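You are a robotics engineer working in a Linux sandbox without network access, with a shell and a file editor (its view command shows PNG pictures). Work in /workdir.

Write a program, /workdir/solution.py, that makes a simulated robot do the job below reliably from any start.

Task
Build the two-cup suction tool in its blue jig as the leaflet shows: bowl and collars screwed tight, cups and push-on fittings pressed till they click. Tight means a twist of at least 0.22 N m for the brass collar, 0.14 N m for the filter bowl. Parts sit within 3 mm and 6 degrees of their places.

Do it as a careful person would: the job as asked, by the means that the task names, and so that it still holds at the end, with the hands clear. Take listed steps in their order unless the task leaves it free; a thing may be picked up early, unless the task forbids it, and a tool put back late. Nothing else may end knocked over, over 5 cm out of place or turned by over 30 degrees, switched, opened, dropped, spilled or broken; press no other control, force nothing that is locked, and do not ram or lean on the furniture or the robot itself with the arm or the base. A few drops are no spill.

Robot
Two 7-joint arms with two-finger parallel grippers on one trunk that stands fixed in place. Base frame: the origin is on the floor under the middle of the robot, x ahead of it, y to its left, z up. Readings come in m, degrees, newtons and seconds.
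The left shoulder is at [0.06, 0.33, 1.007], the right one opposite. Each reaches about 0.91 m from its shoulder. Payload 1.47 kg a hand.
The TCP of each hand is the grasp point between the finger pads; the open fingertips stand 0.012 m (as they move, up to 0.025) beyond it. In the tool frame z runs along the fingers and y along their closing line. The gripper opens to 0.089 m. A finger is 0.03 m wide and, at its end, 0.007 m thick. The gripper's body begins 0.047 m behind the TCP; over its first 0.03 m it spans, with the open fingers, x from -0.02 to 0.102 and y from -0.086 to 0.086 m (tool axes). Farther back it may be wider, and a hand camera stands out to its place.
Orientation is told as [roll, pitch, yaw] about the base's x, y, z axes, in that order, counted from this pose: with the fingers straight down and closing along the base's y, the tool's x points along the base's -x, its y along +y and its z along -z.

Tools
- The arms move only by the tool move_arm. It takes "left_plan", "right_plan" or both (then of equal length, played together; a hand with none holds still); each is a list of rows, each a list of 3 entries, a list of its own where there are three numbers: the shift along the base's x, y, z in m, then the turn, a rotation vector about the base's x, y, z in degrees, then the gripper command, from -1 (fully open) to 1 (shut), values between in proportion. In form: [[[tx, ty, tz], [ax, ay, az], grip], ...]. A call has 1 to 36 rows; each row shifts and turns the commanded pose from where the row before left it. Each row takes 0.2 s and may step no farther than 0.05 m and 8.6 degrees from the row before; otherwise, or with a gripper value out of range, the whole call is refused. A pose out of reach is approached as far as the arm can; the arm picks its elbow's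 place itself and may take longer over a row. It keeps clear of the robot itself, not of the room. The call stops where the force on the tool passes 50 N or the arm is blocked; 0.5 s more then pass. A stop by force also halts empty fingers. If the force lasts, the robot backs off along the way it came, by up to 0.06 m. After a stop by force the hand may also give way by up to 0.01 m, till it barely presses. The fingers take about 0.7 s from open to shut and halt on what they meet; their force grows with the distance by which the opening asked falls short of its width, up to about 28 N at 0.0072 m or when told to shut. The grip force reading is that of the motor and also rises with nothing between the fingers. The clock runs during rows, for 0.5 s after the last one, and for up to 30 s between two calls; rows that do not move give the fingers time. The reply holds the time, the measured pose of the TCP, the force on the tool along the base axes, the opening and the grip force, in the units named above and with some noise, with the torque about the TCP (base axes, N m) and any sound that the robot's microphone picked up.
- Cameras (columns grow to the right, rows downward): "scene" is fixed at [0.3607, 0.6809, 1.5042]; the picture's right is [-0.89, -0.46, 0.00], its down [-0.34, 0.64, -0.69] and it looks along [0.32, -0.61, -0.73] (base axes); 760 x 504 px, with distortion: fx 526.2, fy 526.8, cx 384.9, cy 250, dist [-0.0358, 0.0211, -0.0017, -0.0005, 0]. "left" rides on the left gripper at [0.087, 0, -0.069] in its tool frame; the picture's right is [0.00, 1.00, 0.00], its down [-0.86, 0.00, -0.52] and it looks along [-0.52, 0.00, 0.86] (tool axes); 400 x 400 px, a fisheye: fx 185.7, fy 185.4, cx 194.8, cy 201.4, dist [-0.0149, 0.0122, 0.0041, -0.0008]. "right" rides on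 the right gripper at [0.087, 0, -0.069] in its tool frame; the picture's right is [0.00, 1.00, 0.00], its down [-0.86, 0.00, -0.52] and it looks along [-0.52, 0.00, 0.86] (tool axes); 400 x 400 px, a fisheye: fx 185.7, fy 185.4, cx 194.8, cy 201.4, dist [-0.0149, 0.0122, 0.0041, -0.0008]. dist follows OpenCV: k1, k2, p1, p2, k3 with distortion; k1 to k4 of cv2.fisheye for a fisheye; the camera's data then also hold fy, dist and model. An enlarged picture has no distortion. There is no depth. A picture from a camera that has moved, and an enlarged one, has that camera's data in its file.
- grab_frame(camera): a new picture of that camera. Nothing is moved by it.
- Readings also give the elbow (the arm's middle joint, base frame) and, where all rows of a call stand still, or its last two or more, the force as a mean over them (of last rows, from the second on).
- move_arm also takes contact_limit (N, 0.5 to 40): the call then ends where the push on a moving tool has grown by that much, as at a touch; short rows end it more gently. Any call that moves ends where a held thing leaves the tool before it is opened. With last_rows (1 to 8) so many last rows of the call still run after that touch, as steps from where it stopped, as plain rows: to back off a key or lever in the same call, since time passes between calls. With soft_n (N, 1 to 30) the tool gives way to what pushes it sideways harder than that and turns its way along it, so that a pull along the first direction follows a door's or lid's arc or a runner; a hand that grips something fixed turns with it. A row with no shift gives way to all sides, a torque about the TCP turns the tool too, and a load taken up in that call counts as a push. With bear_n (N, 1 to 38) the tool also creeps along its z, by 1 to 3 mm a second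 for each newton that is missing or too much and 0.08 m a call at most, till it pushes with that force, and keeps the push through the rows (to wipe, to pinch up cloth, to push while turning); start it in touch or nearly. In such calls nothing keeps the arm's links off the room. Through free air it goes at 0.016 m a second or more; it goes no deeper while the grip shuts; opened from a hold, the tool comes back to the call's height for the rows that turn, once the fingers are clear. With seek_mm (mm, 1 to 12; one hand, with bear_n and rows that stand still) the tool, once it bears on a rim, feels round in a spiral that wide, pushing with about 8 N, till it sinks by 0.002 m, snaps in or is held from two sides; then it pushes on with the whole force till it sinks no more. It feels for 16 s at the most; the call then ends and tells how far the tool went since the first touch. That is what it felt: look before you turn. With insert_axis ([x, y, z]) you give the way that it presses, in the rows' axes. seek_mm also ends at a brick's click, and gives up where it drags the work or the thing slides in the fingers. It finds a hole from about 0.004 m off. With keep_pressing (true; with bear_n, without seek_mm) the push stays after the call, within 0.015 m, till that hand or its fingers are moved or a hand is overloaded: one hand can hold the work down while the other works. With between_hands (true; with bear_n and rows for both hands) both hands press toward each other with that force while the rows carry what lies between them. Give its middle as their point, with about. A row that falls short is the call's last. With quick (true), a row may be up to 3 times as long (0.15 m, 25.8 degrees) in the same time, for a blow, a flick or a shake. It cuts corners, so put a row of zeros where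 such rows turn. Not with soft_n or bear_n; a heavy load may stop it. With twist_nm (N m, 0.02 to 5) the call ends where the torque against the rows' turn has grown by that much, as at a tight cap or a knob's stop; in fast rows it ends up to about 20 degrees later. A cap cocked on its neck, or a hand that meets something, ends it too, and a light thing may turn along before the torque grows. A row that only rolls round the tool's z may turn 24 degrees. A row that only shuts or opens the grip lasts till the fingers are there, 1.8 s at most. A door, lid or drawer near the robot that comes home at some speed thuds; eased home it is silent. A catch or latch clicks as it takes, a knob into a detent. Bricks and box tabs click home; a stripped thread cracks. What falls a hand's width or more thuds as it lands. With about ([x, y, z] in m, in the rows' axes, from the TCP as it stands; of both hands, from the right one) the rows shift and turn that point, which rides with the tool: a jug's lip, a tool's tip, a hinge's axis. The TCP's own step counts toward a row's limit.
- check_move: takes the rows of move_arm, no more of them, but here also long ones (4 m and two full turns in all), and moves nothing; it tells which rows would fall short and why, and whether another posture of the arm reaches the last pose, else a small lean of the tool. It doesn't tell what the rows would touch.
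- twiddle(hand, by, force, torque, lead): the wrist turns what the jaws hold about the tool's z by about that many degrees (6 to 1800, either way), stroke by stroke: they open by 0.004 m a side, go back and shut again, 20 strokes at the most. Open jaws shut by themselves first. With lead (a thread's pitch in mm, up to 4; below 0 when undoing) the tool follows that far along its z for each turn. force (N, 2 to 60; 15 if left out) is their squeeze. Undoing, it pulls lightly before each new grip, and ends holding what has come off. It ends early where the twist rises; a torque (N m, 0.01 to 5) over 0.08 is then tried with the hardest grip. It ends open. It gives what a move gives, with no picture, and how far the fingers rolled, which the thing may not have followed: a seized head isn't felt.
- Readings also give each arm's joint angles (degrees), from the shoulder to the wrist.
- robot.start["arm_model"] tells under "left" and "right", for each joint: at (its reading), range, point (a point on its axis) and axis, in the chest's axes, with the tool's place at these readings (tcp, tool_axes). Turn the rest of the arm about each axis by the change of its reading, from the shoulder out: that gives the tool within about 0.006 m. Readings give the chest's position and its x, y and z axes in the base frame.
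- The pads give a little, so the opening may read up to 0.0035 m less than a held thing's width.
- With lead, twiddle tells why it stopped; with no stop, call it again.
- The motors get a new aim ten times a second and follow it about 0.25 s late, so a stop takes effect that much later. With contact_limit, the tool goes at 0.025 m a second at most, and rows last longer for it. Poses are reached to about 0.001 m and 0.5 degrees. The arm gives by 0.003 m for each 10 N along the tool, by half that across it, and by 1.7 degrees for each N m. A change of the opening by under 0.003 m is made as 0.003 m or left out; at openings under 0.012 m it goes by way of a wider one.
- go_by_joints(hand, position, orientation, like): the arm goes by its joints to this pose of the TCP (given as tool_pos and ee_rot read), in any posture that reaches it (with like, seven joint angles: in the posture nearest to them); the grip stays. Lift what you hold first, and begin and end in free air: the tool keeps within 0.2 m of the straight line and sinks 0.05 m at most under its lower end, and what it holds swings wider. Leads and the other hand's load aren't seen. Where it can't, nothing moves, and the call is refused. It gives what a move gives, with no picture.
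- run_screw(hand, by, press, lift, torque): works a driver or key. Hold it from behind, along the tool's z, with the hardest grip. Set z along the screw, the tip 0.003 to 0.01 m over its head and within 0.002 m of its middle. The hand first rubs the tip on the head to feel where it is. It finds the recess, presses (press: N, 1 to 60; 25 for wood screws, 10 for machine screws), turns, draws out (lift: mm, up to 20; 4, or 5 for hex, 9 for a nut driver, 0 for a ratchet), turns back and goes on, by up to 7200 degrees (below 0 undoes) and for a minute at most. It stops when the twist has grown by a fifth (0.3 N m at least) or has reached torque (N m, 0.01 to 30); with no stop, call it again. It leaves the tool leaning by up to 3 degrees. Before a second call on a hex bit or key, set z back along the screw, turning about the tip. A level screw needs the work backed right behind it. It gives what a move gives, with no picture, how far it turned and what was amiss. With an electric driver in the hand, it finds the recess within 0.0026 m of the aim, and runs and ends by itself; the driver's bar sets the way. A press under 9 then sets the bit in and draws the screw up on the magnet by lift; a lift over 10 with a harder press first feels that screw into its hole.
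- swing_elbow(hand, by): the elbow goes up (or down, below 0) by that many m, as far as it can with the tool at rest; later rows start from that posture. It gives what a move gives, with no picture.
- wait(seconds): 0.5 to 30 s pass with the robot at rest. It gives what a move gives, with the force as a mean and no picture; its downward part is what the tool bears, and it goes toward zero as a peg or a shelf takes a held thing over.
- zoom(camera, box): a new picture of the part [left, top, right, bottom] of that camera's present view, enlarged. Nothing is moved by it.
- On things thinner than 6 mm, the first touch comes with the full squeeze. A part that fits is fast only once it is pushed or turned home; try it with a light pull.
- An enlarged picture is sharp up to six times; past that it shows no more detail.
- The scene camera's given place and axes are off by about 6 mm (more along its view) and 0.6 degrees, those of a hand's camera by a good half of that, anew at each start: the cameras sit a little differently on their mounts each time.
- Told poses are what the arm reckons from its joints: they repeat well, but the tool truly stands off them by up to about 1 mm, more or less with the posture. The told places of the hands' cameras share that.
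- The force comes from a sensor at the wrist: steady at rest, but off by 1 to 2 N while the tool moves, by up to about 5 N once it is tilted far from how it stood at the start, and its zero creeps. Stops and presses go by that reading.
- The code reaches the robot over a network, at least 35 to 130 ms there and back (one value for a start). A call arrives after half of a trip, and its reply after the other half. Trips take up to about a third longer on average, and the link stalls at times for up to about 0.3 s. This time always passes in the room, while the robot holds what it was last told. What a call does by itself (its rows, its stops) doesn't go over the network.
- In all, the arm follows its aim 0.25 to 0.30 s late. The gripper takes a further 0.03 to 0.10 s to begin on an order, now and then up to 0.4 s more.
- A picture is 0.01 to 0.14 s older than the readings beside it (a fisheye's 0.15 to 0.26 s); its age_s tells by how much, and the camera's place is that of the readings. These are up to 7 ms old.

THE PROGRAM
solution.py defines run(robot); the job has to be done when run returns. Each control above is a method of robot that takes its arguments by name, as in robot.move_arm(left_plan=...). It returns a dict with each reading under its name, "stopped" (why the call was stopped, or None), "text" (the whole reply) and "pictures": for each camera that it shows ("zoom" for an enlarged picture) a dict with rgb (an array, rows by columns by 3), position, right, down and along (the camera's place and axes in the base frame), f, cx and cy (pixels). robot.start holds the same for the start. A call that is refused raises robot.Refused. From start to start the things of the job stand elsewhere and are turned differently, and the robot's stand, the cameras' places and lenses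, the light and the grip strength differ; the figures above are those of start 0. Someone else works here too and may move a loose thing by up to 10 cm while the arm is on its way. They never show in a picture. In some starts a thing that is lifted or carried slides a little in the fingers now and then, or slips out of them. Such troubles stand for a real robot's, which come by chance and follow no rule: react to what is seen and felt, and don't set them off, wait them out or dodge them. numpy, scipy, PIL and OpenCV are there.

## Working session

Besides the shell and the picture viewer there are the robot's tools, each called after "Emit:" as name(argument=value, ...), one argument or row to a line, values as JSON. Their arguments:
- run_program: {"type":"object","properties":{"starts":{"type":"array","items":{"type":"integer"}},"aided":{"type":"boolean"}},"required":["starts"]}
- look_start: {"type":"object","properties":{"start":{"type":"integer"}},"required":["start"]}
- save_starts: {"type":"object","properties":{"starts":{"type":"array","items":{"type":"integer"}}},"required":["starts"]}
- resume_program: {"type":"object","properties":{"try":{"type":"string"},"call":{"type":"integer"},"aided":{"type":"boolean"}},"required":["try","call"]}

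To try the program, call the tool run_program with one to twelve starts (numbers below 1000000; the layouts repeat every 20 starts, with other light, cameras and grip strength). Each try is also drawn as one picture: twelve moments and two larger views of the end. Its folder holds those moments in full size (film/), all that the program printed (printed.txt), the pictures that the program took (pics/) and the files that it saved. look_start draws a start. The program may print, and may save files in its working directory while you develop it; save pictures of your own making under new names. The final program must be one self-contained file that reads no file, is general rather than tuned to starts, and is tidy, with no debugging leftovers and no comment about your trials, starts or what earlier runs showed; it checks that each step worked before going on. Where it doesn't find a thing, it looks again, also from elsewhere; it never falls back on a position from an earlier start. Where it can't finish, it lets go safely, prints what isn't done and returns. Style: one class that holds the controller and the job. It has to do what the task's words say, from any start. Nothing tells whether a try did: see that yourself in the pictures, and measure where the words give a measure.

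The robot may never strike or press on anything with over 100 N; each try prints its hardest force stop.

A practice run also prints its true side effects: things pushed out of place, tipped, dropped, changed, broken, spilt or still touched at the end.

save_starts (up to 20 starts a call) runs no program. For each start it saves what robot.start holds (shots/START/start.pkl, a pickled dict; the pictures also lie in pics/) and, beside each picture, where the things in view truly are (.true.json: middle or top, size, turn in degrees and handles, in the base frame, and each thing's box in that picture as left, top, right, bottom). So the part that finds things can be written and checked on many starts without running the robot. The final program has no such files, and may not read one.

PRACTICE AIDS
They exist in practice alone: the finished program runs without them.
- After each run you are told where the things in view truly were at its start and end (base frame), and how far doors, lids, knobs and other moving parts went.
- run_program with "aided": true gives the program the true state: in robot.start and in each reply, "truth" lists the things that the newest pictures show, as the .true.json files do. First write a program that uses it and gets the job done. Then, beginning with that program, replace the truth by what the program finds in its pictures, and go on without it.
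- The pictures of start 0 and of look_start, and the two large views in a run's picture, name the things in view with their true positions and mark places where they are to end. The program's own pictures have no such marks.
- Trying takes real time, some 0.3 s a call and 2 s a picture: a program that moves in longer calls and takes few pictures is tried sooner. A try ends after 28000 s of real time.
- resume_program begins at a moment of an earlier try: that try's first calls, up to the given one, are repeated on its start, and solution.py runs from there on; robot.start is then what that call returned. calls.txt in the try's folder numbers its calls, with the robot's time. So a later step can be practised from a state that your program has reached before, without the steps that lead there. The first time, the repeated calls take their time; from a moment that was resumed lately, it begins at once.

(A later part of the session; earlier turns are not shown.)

```bash
cd /workdir; sed -n 260,720p solution.py
```

```text
    look = stack(paint, radius, 0, height, chamfer, chamfer) + bore(hole, 0, height)
    return part(look, [drum(radius, (0, height))], either_way=True, **traits)


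BAR = ([box((-20, 20), (-147, 147), (-9.2, -0.8), "black"), drum(17.9, (0, 1.5), "steel", y=60)]
       + stack("steel", 13.3, 1.5, 9, 0, 0.8, y=60) + stack("steel", 4, 9, 23, 0, 1.2, y=60)
       + stack("brass", 5, 0, 10.5, 0, 1.5)
       + [s for x in (-10, 10) for s in stack("brass", 3, 0, 10.3, 0, 1.2, x, -60)]
       + [s for y in (-125, 125) for s in stack("steel", 5, 0, 78.5, y=y) + stack("steel", 4, 78.5, 91, 0, 1.2, y=y)])
STAND = [box((-44, 44), (-169, 169), (-66, -58), "steel"), drum(31.5, (-52, -44), "steel"),
         drum(18, (-44, -10), "black")]
STAND += [box((-26.5, 26.5), (126 * side, 154 * side), (-58, -1), "blue") for side in (-1, 1)]
SCREWS = [drum(4, (-58, -55), x=x, y=y) for x in (-36, 36) for y in (-161, 161)]
KINDS = {
    "jig": Record(look=BAR, hull=BAR + STAND + SCREWS),
    "filter": tube("cream", 9, 30, 0.8, 4.9),
    "bush": tube("white", 13, 16, 0, 6.1),
    "spring": part([drum(9.6, (1.5, 22.5), "green")] + bore(6.1, 1.5, 22.5), [drum(9.8, (0, 24))], either_way=True),
    "sleeve": tube("black", 12, 26, 0.8, 5.8),
    "collar": tube("brass", 21, 12, 1, 6.3),
    "bowl": part([drum(17.2, (0, 12), "dark")] + stack("clear", 17, 12, 44, 0, 3) + bore(15.2, 0),
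                 [drum(17.5, (0, 44))], marks=["dark", "clear"]),
    "sensor": part([drum(12, (0, 10), "steel")] + stack("yellow", 12, 10, 36, 0, 2) + bore(5, 0),
                   [drum(12, (0, 36))], marks=["yellow"]),
    "silencer": part([drum(9, (0, 8.3), "brass")] + stack("orange", 9, 8.3, 28, 0, 3) + bore(4, 0),
                     [drum(9, (0, 28))], marks=["orange"]),
    "ejector": part([box((-19, 19), (-13, 13), (0, 26), "blue"), drum(4, (26, 35), "brass")]
                    + bore(3, 0, x=-10) + bore(3, 0, x=10),
                    [box((-19, 19), (-13, 13), (0, 26)), drum(4, (26, 35))]),
    "cup": part([drum(27, (7.3, 8.3), "red"), drum(18.7, (0, 7.8), "red"), drum(22, (7.8, 23.5), "red"),
                 drum(27, (23, 24), "red"), drum(25.4, (24, 24), "inner"), drum(18, (16.1, 16.1), "inner"),
                 drum(4.2, (14.2, 14.2), "inner")] + bore(4.3, 0),
                [drum(27, (0, 24))], squeeze=0.017, give=0.014),
}
SHEET = [box((-1, 1), (-210, 210), (0, 297), axes=turn([0, lean, 0]), origin=(x, 0, 0))
         for x, lean in ((0, 30), (297, -30))]
KINDS["leaflet"] = Record(hull=SHEET + [box((0, 297), (-210, 210), (0, 1))])
COUNTS = {"filter": 1, "bowl": 1, "sensor": 1, "ejector": 1, "silencer": 1,
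          "bush": 2, "spring": 2, "sleeve": 2, "collar": 2, "cup": 2}


def step(kind, along, entry, rest, seat, bite=None, tips=12, click=False, twist=None, run=None):
    """A part's place along the bar, and the heights of its foot: at the pin's tip, let down, and home.

    It is safe on its pin once it has sunk by the bite, and is pressed with the fingertips so far
    apart. A thread runs for about so many degrees and is tightened to a twist in N m.
    """
    return Record(kind=kind, along=along * MM, entry=entry * MM, rest=rest * MM, seat=seat * MM,
                  bite=(bite or min((entry - rest) / 2, 22)) * MM, tips=tips * MM, click=click,
                  twist=twist, run=run, foot=None, done=False)


def leaflet_steps():
    """The leaflet's steps in their order, each with the places that it fills."""
    steps = [[step("filter", 60, 23, 9, 9)], [step("bowl", 60, 39, 7, 2.2, bite=32, twist=0.19, run=1070)],
             [step("sensor", 0, 10.5, 1.2, 0, tips=0, click=True)],
             [step("ejector", -60, 10.3, 1.2, 0, tips=13, click=True)],
             [step("silencer", -60, 35, 27.2, 26, tips=0, click=True)]]
    stems = [("bush", 0, 0, {}), ("spring", 16, 16, {}), ("sleeve", 40, 40, {}),
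             ("collar", 75.2, 66, {"twist": 0.29, "run": 2250}), ("cup", 79.2, 78, {"tips": 39, "click": True})]
    return steps + [[step(kind, y, 91, rest, seat, **how) for y in (125, -125)] for kind, rest, seat, how in stems]


TILTS = (0, 10, 20, 30, 40, -15, -30)
STEEP_TILTS = range(-40, 65, 5)
FLANKS = ((100, 120, 140), (220, 240, 260))
SKEWS = (0, -15, 15, -30, 30, 45)
BY_CORNER = (1, 1)
OFFSETS = [*product((0, -0.007, 0.007), (0, 0.55, 1)), BY_CORNER]
TIPPING_TILTS = (45, 55, 60, -45, -35, -30)
PECKS = [np.zeros(3)] + [far * turn([0, 0, angle])[0] for far, count in ((0.0018, 6), (0.0036, 9))
                         for angle in np.arange(count) * 360 / count]
SLIDES = np.array([(x, 0, z, 0, 0, 0) for x, z in product(range(-20, 21), range(-4, 21)) if z <= 4 or x >= -2])
FLIPPED = np.radians(115)
HOVER = 0.07
LIFT = 0.022
GAP = 0.004
PAD = 0.0155
BENCH = 0.64
WALL = 0.74
ELBOW_ROOM = 0.175
BAR_TOP = 0.066
PLATE_TOP = 0.008
HUES = np.array([[1 / 3, 1 / 3, 1 / 3], [1, 0, -1], [-0.5, 1, -0.5]]).T

# Each paint's brightness, red against blue and green against both, as logarithms of its ratio
# to the table's colour: their middles, then their spreads.
PAINTS = {
    "table": ((-0.04, 0.00, 0.00), (0.13, 0.022, 0.013)),
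    "black": ((-0.8, 0.00, -0.01), (0.3, 0.03, 0.017)),
    "dark": ((-0.72, -0.02, -0.02), (0.25, 0.035, 0.02)),
    "steel": ((0.15, -0.01, -0.01), (0.4, 0.03, 0.016)),
    "clear": ((0.00, -0.08, 0.02), (0.18, 0.033, 0.015)),
    "white": ((0.25, 0.055, 0.008), (0.28, 0.025, 0.012)),
    "cream": ((0.00, 0.29, 0.075), (0.35, 0.06, 0.02)),
    "brass": ((0.00, 0.68, 0.16), (0.45, 0.17, 0.04)),
    "orange": ((-0.46, 0.82, 0.06), (0.16, 0.15, 0.035)),
    "yellow": ((-0.18, 1.28, 0.45), (0.22, 0.3, 0.13)),
    "ochre": ((-0.65, 0.88, 0.26), (0.18, 0.15, 0.05)),
    "red": ((-0.57, 0.82, -0.36), (0.25, 0.17, 0.08)),
    "green": ((-0.52, -0.18, 0.47), (0.3, 0.09, 0.15)),
    "blue": ((-0.25, -0.70, 0.00), (0.3, 0.17, 0.045)),
}
# How paints look in a glare or in the shade.
ALSO_LOOKS = (("steel", "white"), ("clear", "white"), ("brass", "white"), ("brass", "cream"), ("yellow", "ochre"))


def middle(body):
    return body.position + body.axes[:, 2] * KINDS[body.kind].height / 2


def solids_of(body, which="hull", margin=0.0):
    return placed(getattr(KINDS[body.kind], which), body.position, body.axes, margin)


def resting(kind, axes, point):
    """A part that rests in a given attitude with its middle above a point."""
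    position = point + lift_of(kind, axes[2]) * UP - axes[:, 2] * KINDS[kind].height / 2
    return Record(kind=kind, position=position, axes=axes)


def postures(kind):
    """The attitudes in which a part can rest on the table, grouped by the face that is down."""
    known = KINDS[kind]
    ends = [np.eye(3)] if known.either_way else [np.eye(3), turn([180, 0, 0])]
    sides = [turn([90, 0, 0])] if known.round else [turn([90, 0, 0]), turn([0, 90, 0])]
    half, whole = ([turn([0, 0, yaw]) for yaw in range(0, span, 15)] for span in (180, 360))
    return ([[spin @ end for spin in (half[:1] if known.round else half)] for end in ends]
            + [[spin @ side for spin in (half if known.either_way else whole)] for side in sides])


def slopes(kind):
    """The attitudes in which a flat, round part can lean on something, grouped by their slope."""
    known = KINDS[kind]
    angles = (25, 45, 65, 115, 135, 155)[:3 if known.either_way else 6] if known.girth.min() > 2 * known.height else ()
    return [[turn([0, 0, yaw]) @ turn([angle, 0, 0]) for yaw in range(0, 360, 20)] for angle in angles]


def lift_of(kind, normal):
    """The height of a resting part's middle, when a direction in its own axes points up."""
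    known = KINDS[kind]
    return np.abs(normal) @ [*known.girth, known.height] / 2


def slimmest(kind):
    return min(*KINDS[kind].girth, KINDS[kind].height)


def upright(body):
    return body.axes[2, 2] > 0.97 or (KINDS[body.kind].either_way and body.axes[2, 2] < -0.97)


def on_round_end(body):
    return KINDS[body.kind].round and abs(body.axes[2, 2]) > 0.97


def leans(body):
    return 0.25 < abs(body.axes[2, 2]) <= 0.97


def in_hand(body, position, axes):
    """A body in the axes of a tool whose fingers have centred it."""
    held = Record(kind=body.kind, position=(body.position - position) @ axes, axes=axes.T @ body.axes)
    held.position[1] -= middle(held)[1]
    return held


def in_room(held, position, axes):
    return Record(kind=held.kind, position=position + axes @ held.position, axes=axes @ held.axes)


def setting(held, normal, points, yaws):
    """The poses at which a held part rests on points, a direction in its own axes pointing up."""
    up = held.axes @ normal
    poses = np.zeros((len(yaws), 5))
    poses[:, 3], poses[:, 4] = yaws, np.degrees(np.arctan2(up[0], -up[2]))
    poses[:, :3] = points + lift_of(held.kind, normal) * UP - attitude(poses) @ middle(held)
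    return poses


def touching(point, tips, yaws, tilts):
    """The poses at which the fingertips, so far apart, bear from above on a point."""
    poses = np.array([(0, 0, 0, yaw, tilt) for yaw in yaws for tilt in tilts], float).reshape(-1, 5)
    edge = np.outer(-np.sign(poses[:, 4]), (PAD, 0, 0)) + (0, 0, fingertip(tips))
    poses[:, :3] = point - (attitude(poses) @ edge[..., None])[..., 0]
    return poses


def behind(points, way, yaw, tilt, share):
    """The pose at which the shut fingers stand ready to shove a part's points, down to a share of its height."""
    low, high, across = points[:, 2].min(), points[:, 2].max(), np.cross(UP, way)
    fingers = hand_points(0) @ attitude(np.array([0, 0, 0, yaw, tilt])).T
    level = low + share * (high - low) - fingers[:, 2].min()
    fingers = fingers[fingers[:, 2] + level < high + 0.003]
    lead = fingers[fingers @ way > (fingers @ way).max() - 0.002].mean(0)
    place = way * ((points @ way).min() - (fingers @ way).max() - GAP) + across * ((points.mean(0) - lead) @ across)
    return np.array([*place[:2], level, yaw, tilt])


def pinch(body, yaw, tilt, tipping=False, offset=(0, 0)):
    """How the hand takes a resting part from a side: to carry it as it is, or to tip it over.

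    The pads reach as far over the part as keeps them off its support, before and after. Where
    there is no room for that, they stand off (so far ahead, and a share of the way up to the
    shallowest grip) or hold it by their corners.
    """
    block = solids_of(body)[0]
    pose, side = np.array([0, 0, 0, yaw, tilt], float), np.sign(tilt) or 1
    ahead, across, _ = attitude(pose * (1, 1, 1, 1, 0)).T
    standing = on_round_end(body)
    length, width = (2 * (block.half[0] if standing else np.abs(way @ block.axes) @ block.half)
                     for way in (ahead, across))
    if abs(across @ body.axes[:, 2]) > 0.5:
        block.centre = middle(body)
        width += (KINDS[body.kind].height - 2 * block.half[2]) * abs(across @ body.axes[:, 2])
    height = 2 * np.abs(block.axes[2]) @ block.half
    sine, cosine, tip = abs(np.sin(np.radians(tilt))), np.cos(np.radians(tilt)), fingertip(width)
    if tipping:
        forward, low = length / 2 - max(0.0025, length - 0.036) - PAD * cosine, max(0.0015, height - 0.034)
    else:
        forward = PAD * (cosine - 1 + abs(tilt) / 45)
        low = max(0.002, height - 0.02) if standing or not block.round else 0.002
    highest = height / 2 - 0.004 if block.round and not standing else height - 0.007
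    forward, low = forward + offset[0], low + offset[1] * (highest - low)
    if offset == BY_CORNER:
        forward, low = PAD * cosine - 0.003, max(height - 0.009, 0.002)
    pose[:3] = (block.centre + side * (forward - tip * sine) * ahead
                + (low - height / 2 + PAD * sine + tip * cosine) * UP)
    return Record(pose=pose, width=width, tipping=tipping, offset=offset, held=in_hand(body, pose[:3], attitude(pose)),
                  normal=(-side * ahead if tipping else UP) @ body.axes)




class Builder:
    """Drives both arms and their cameras through the job."""

    def __init__(self, robot):
        self.robot = robot
        self.now = robot.start
        self.clicked = False
        self.last_seen = None
        self.errand = None
        self.shunned = []
        self.arms = {hand: self.describe_arm(hand) for hand in HANDS}
        self.table = Record(z=0.74, front=0.3, wall=-0.58)
        self.jig = None
        self.leaflet = None
        self.loose = []
        self.sought = set()
        self.steps = leaflet_steps()

    # ---- arms: readings and plain moves

    def describe_arm(self, hand):
        model, chest = self.robot.start["arm_model"][hand], np.array(self.now["chest position"])
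        axes = np.array(model["axis"], float)
        points = np.array(model["point"]) + chest
        side = np.sign(points[0, 1])
        return Record(zero=np.radians(model["at"]), limits=np.radians(model["range"]).T,
                      points=points, axes=axes / np.linalg.norm(axes, axis=1)[:, None],
                      tcp=np.array(model["tcp"]) + chest, tool=np.array(model["tool_axes"]).T,
                      shoulder=points[0], rest=np.array([0.36, side * 0.39, 1.08, 180, 0]),
                      parked=False, yaw=180.0, way=UP, opening=OPEN, load=None, move=None, lens=None,
                      eye=np.zeros(6), jig=None, seat=None, tare=np.zeros((2, 3)))

    def call(self, control, **arguments):
        reply = getattr(self.robot, control)(**arguments)
        if "left_tool_pos" in reply:
            self.now = reply
            self.clicked |= bool(re.search("heard:.*(snap|click)", reply["text"]))
        return reply

    def tool(self, hand):
        """The measured position and axes of the tool."""
        axes = Rotation.from_euler("xyz", self.now[hand + "_ee_rot"], degrees=True).as_matrix()
        return np.array(self.now[hand + "_tool_pos"]), axes * (-1, 1, -1)

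    def pose(self, hand):
        """The measured pose, its yaw counted on from the last one asked for."""
        position, axes = self.tool(hand)
        yaw = self.arms[hand].yaw + wrap(heading(axes[:, 1]) - 90 - self.arms[hand].yaw)
        return np.array([*position, yaw, np.degrees(np.arctan2(axes[2, 0], -axes[2, 2]))])

    def joints(self, hand):
        return np.radians(self.now[hand + "_joint angles"])

    def width(self, hand):
        return self.now[hand + "_width"]

    def tare(self, hand):
        """Takes what the wrist of the resting hand reads as nothing."""
        self.arms[hand].tare = np.zeros((2, 3))
        self.arms[hand].tare = self.felt(hand, 0.5) @ self.tool(hand)[1]

    def felt(self, hand, seconds=0.0):
        """Force and torque on the tool, after a wait."""
        if seconds:
            self.call("wait", seconds=seconds)
        reading = np.array([self.now[hand + "_force"], self.now[hand + "_moment"]])
        return reading - self.arms[hand].tare @ self.tool(hand)[1].T

    def play(self, hand, rows, **limits):
        """Plays rows of a shift and a turn; tells whether all of them ran."""
        command = 1 - 2 * self.arms[hand].opening / OPEN
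        rows = [[[float(v) for v in shift], [float(v) for v in spin], float(command)]
                for shift, spin in rows]
        self.arms[hand].parked = False
        for first in range(0, len(rows), 36):
            if self.call("move_arm", **{hand + "_plan": rows[first:first + 36]}, **limits)["stopped"]:
                return False
        return True

    def rows(self, hand, poses):
        position, axes = self.tool(hand)
        places = np.vstack([position, poses[:, :3]])
        frames = np.concatenate([axes[None], attitude(poses)])
        spins = Rotation.from_matrix(frames[1:] @ frames[:-1].transpose(0, 2, 1))
        return list(zip(np.diff(places, axis=0), spins.as_rotvec(degrees=True)))

    def move(self, hand, poses, settle=1, **limits):
        """Runs the tool through poses, one a row; tells whether it got to the last."""
        rows = self.rows(hand, poses) + [(np.zeros(3), np.zeros(3))] * settle
        done = self.play(hand, rows, **limits)
        if done:
            self.arms[hand].yaw = poses[-1, 3]
        else:
            nearest = np.abs(wrap(poses[:, 3] - self.pose(hand)[3])).argmin()
            self.arms[hand].yaw = poses[nearest, 3]
        return done

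    def line(self, hand, goal, pace=0.04, **limits):
        return self.move(hand, between(self.pose(hand), goal, pace), **limits)

    def shift(self, hand, vector, pace=0.04, **limits):
        """Shifts the commanded pose, so that a push in force stays."""
        count = int(np.ceil(max(np.linalg.norm(vector) / pace, 1)))
        return self.play(hand, [(np.array(vector) / count, np.zeros(3))] * count, **limits)

    def grip(self, hand, opening):
        self.arms[hand].opening = float(np.clip(opening, 0, OPEN))
        self.shift(hand, np.zeros(3))

    # ---- arms: kinematics, clearance and travel

    def forward(self, hand, joints):
        """Tool position, tool axes, Jacobian and joint places for rows of joint angles."""
        arm = self.arms[hand]
        frame, offset = np.tile(np.eye(3), (len(joints), 1, 1)), np.zeros((len(joints), 3))
        spins = Rotation.from_rotvec(((joints - arm.zero)[..., None] * arm.axes).reshape(-1, 3))
        spins = spins.as_matrix().reshape(-1, 7, 3, 3)
        axes, places = np.empty((2, len(joints), 7, 3))
        for i in range(7):
            axes[:, i], places[:, i] = frame @ arm.axes[i], frame @ arm.points[i] + offset
            frame = frame @ spins[:, i]
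            offset = places[:, i] - frame @ arm.points[i]
        position = frame @ arm.tcp + offset
        jacobian = np.concatenate([np.cross(axes, position[:, None] - places), 0.3 * axes], 2)
        return position, frame @ arm.tool, jacobian.transpose(0, 2, 1), places

    def nearer(self, hand, joints, poses, straighten=0.0):
        """One least-norm step of the joints toward poses, and the miss before it."""
        position, axes, jacobian, _ = self.forward(hand, joints)
        spin = Rotation.from_matrix(attitude(poses) @ axes.transpose(0, 2, 1)).as_rotvec()
        miss = np.hstack([poses[:, :3] - position, 0.3 * spin])
        bias = -straighten * joints * (0, 0, 1, 0, 0, 0, 0)
        wanted = miss[..., None] - jacobian @ bias[..., None]
        gram = jacobian @ jacobian.transpose(0, 2, 1) + 1e-4 * np.eye(6)
        step = bias + (jacobian.transpose(0, 2, 1) @ np.linalg.solve(gram, wanted))[..., 0]
        step /= np.maximum(np.abs(step).max(1, keepdims=True) / 0.6, 1)
        return joints + step, np.linalg.norm(miss, axis=1)

    def solve(self, hand, poses):
        """Elbow-up joint angles for poses, and their strain: infinite where out of reach."""
        joints = np.tile(np.radians(UPRIGHT_ARM), (len(poses), 1))
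        position = self.forward(hand, joints[:1])[0][0]
        start = np.array([*position, 180, 0])
        for share in np.minimum(np.arange(1, 13) / 8, 1):
            joints, miss = self.nearer(hand, joints, start + share * (poses - start), 0.3)
        degrees = np.degrees(joints)
        strain = (np.maximum(70 - degrees[:, 3], 0) / 25) ** 2 + 2 * (degrees[:, 3] < 43) + (degrees[:, 2] / 50) ** 2
        strain += (degrees[:, 4] / 100) ** 2 + (np.maximum(np.abs(degrees[:, 6]) - 130, 0) / 40) ** 2
        return joints, np.where((miss < 0.002) & self.sound(hand, joints, 0.14), strain, np.inf)

    def follow(self, hand, joints, poses):
        """The joint angles that the arm takes through poses, or None if it cannot."""
        joints, path = joints[None], []
        for pose in poses:
            for _ in range(6):
                joints, miss = self.nearer(hand, joints, pose[None])
                if miss[0] < 0.003:
                    break
            if miss[0] > 0.003 or (path and np.abs(joints[0] - path[-1]).max() > 0.7):
                return None
            path.append(joints[0])
        return np.array(path) if self.sound(hand, np.array(path), 0.04).all() else None

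    def sound(self, hand, joints, spare):
        """Whether postures keep off the joints' limits and the arm's links off the room."""
        low, high = self.arms[hand].limits
        good = ((joints > low + spare) & (joints < high - spare)).all(1)
        good &= joints[:, 3] > np.radians(21) + spare / 2
        position, axes, _, places = self.forward(hand, joints)
        elbow, wrist, along = places[:, 3], places[:, 4], axes[..., 2]
        balls = [(elbow, 0.085), ((elbow + wrist) / 2, 0.08), (wrist, 0.085),
                 (position - 0.25 * along, 0.055), (position - 0.17 * along, 0.05)]
        solids = self.obstacles()
        good &= elbow[:, 1] > min(self.table.wall + ELBOW_ROOM, self.now[hand + "_elbow"][1] - 0.005)
        for centre, radius in balls:
            good &= centre[:, 2] - radius > self.table.z + 0.01
            good &= centre[:, 1] - radius > self.table.wall + 0.04
            good &= self.gap(centre[:, None], solids, radius + 0.01) > radius
        return good

    def obstacles(self, without=()):
        """The solids of all that is known to stand on the table, with margins."""
        if self.jig is None:
            return [box((300, 1300), (-900, 900), (700, 930)), box((820, 1300), (-900, 900), (700, 1040))]
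        bodies = [(self.jig, 0.0015), (self.leaflet, 0.01)]
        bodies += [(part, 0.0015) for part in self.mounted(without)] + [(part, 0.002) for part in self.loose]
        return [solid for body, margin in bodies if body and not any(body is other for other in without)
                for solid in solids_of(body, margin=margin)]

    def on_bar(self, site, foot):
        """The part of a site with its foot at a height above the bar."""
        return Record(kind=site.kind, position=self.jig.position + self.jig.axes @ (0, site.along, foot),
                      axes=self.jig.axes)

    def mounted(self, without=()):
        return [self.on_bar(site, site.foot) for sites in self.steps for site in sites
                if site.foot is not None and not any(site is other for other in without)]

    @staticmethod
    def gap(clouds, solids, far):
        """The least distance from each cloud of points to any solid, up to far."""
        least = np.full(len(clouds), far, float)
        points = clouds.reshape(-1, 3)
        low, high = points.min(0), points.max(0)
        for solid in solids:
            reach = np.abs(solid.axes) @ solid.half + far
            if (solid.centre + reach < low).any() or (solid.centre - reach > high).any():
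                continue
            near = np.flatnonzero(points[:, 2] < solid.centre[2] + reach[2])
            near = near[(np.abs(points[near, :2] - solid.centre[:2]) < reach[:2]).all(1)]
            if len(near):
                np.minimum.at(least, near // clouds.shape[1], distance(points[near], solid))
        return least

    def clearance(self, poses, points, without=(), far=0.015):
        """How far points that ride with the tool stay from the things on the table."""
        clouds = poses[:, None, :3] + points @ attitude(poses).transpose(0, 2, 1)
        return np.minimum(self.gap(clouds, self.obstacles(without), far), clouds[..., 2].min(1) - self.table.z)

    def outline(self, hand):
        """Points on the hand and on what it holds."""
        points, load = hand_points(round(self.width(hand) / MM)), self.arms[hand].load
        return points if load is None else np.vstack([points, self.cargo(load)])

    @staticmethod
    def cargo(body):
        return np.vstack([skin(s, 0.007) for s in solids_of(body)])
```

```bash
cd /workdir; ls -t runs | head -16; for d in $(ls -d runs/072* | sort); do echo "== $d"; ls $d | tr '\n' ' '; echo; done | head -30
```

```text
072_start231
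072_start232
072_start230
072_start227
072_start225
072_start233
072_start234
072_start235
072_start226
072_start224
072_start228
072_start229
071_start308
071_start303
071_start310
071_start306
== runs/072_start224
calls.txt film film.png pics printed.txt solution.py 
== runs/072_start225
calls.txt film film.png pics printed.txt solution.py 
== runs/072_start226
calls.txt film film.png pics printed.txt solution.py 
== runs/072_start227
calls.txt film film.png pics printed.txt solution.py 
== runs/072_start228
calls.txt film film.png pics printed.txt solution.py 
== runs/072_start229
calls.txt film film.png pics printed.txt solution.py 
== runs/072_start230
calls.txt film film.png pics printed.txt solution.py 
== runs/072_start231
calls.txt film film.png pics printed.txt solution.py 
== runs/072_start232
calls.txt film film.png pics printed.txt solution.py 
== runs/072_start233
calls.txt film film.png pics printed.txt solution.py 
== runs/072_start234
calls.txt film film.png pics printed.txt solution.py 
== runs/072_start235
calls.txt film film.png pics printed.txt solution.py 
```

```bash
cd /workdir; for d in $(ls -d runs/072* | sort); do echo "== $d $(cmp -s $d/solution.py solution.py && echo same-program)"; cat $d/printed.txt | cut -c1-170 | grep -v -i -E "^\s*$" | head -22; echo "   left-the-tool stops: $(grep -c -i -E 'leaves|left the|slipped' $d/calls.txt)  thuds: $(grep -c -i thud $d/calls.txt)"; done
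```

```text
== runs/072_start224 same-program
The bowl is tight at 0.21 N m.
The collar is tight at 0.33 N m.
The collar is tight at 0.34 N m.
The suction tool is built.
   left-the-tool stops: 0  thuds: 0
== runs/072_start225 same-program
The bowl is tight at 0.20 N m.
The collar is tight at 0.32 N m.
Trying again, as the left hand was stopped as it rose: stopped in row 3 (left hand): the held thing left the tool; the commanded pose is now the measured one.
The collar is tight at 0.34 N m.
The suction tool is built.
   left-the-tool stops: 0  thuds: 0
== runs/072_start226 same-program
The bowl is tight at 0.20 N m.
The collar is tight at 0.32 N m.
The collar is tight at 0.37 N m.
The suction tool is built.
   left-the-tool stops: 0  thuds: 0
== runs/072_start227 same-program
The bowl is tight at 0.20 N m.
The collar is tight at 0.32 N m.
The collar is tight at 0.33 N m.
The suction tool is built.
   left-the-tool stops: 0  thuds: 0
== runs/072_start228 same-program
The bowl is tight at 0.19 N m.
The collar is tight at 0.33 N m.
The collar is tight at 0.43 N m.
The suction tool is built.
   left-the-tool stops: 0  thuds: 0
== runs/072_start229 same-program
The bowl is tight at 0.20 N m.
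The collar is tight at 0.34 N m.
The collar is tight at 0.31 N m.
The suction tool is built.
   left-the-tool stops: 0  thuds: 0
== runs/072_start230 same-program
Trying again, as the fingers did not close on the filter.
Trying again, as the left arm was stopped on its way: stopped in row 16 (left hand): the held thing left the tool; the commanded pose is now the measured one.
Trying again, as the bowl touches down too early: it has slid or something is in the way.
The bowl is tight at 0.20 N m.
The collar is tight at 0.31 N m.
Trying again, as the right arm was stopped on its way: stopped in row 11 (right hand): the held thing left the tool; the commanded pose is now the measured one.
The collar is tight at 0.40 N m.
The suction tool is built.
   left-the-tool stops: 0  thuds: 0
== runs/072_start231 same-program
The bowl is tight at 0.20 N m.
Trying again, as the left arm was stopped on its way: stopped in row 31 (left hand): the held thing left the tool; the commanded pose is now the measured one.
Trying again, as no hand can take the sensor.
Trying again, as the right arm was stopped on its way: stopped in row 7 (right hand): the held thing left the tool; the commanded pose is now the measured one.
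The collar is tight at 0.30 N m.
The collar is tight at 0.32 N m.
Trying again, as the cup did not click.
Trying again, as the cup did not click.
Trying again, as the left arm was stopped on its way: stopped in row 14 (left hand): the held thing left the tool; the commanded pose is now the measured one.
The suction tool is built.
   left-the-tool stops: 0  thuds: 0
== runs/072_start232 same-program
The bowl is tight at 0.21 N m.
The collar is tight at 0.40 N m.
Trying again, as the right arm was stopped on its way: stopped in row 7 (right hand): the held thing left the tool; the commanded pose is now the measured one.
The collar is tight at 0.31 N m.
Trying again, as the left arm was stopped on its way: stopped in row 11 (left hand): the held thing left the tool; the commanded pose is now the measured one.
The suction tool is built.
   left-the-tool stops: 0  thuds: 0
== runs/072_start233 same-program
The bowl is tight at 0.21 N m.
The collar is tight at 0.29 N m.
The collar is tight at 0.34 N m.
Trying again, as the cup did not click.
The suction tool is built.
   left-the-tool stops: 0  thuds: 0
== runs/072_start234 same-program
The bowl is tight at 0.20 N m.
Trying again, as the left arm was stopped on its way: stopped in row 13 (left hand): the held thing left the tool; the commanded pose is now the measured one.
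Trying again, as the fingers did not close on the spring.
Trying again, as the left arm was stopped on its way: stopped in row 17 (left hand): the held thing left the tool; the commanded pose is now the measured one.
The collar is tight at 0.35 N m.
The collar is tight at 0.41 N m.
The suction tool is built.
   left-the-tool stops: 0  thuds: 0
== runs/072_start235 same-program
The bowl is tight at 0.21 N m.
The collar is tight at 0.42 N m.
The collar is tight at 0.32 N m.
The suction tool is built.
   left-the-tool stops: 0  thuds: 0
```

View /workdir/runs/072_start231/film.png

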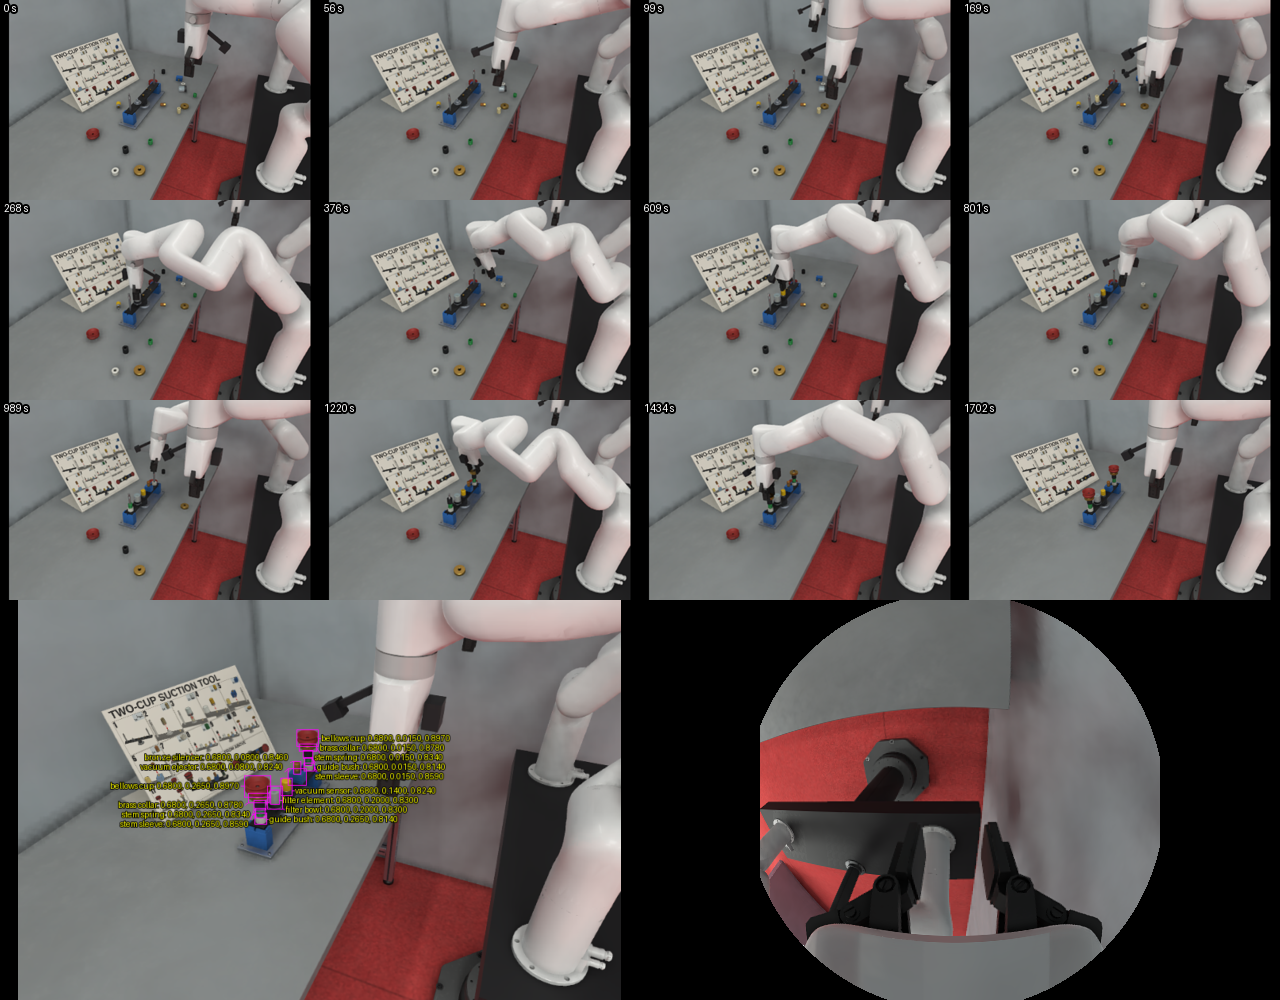

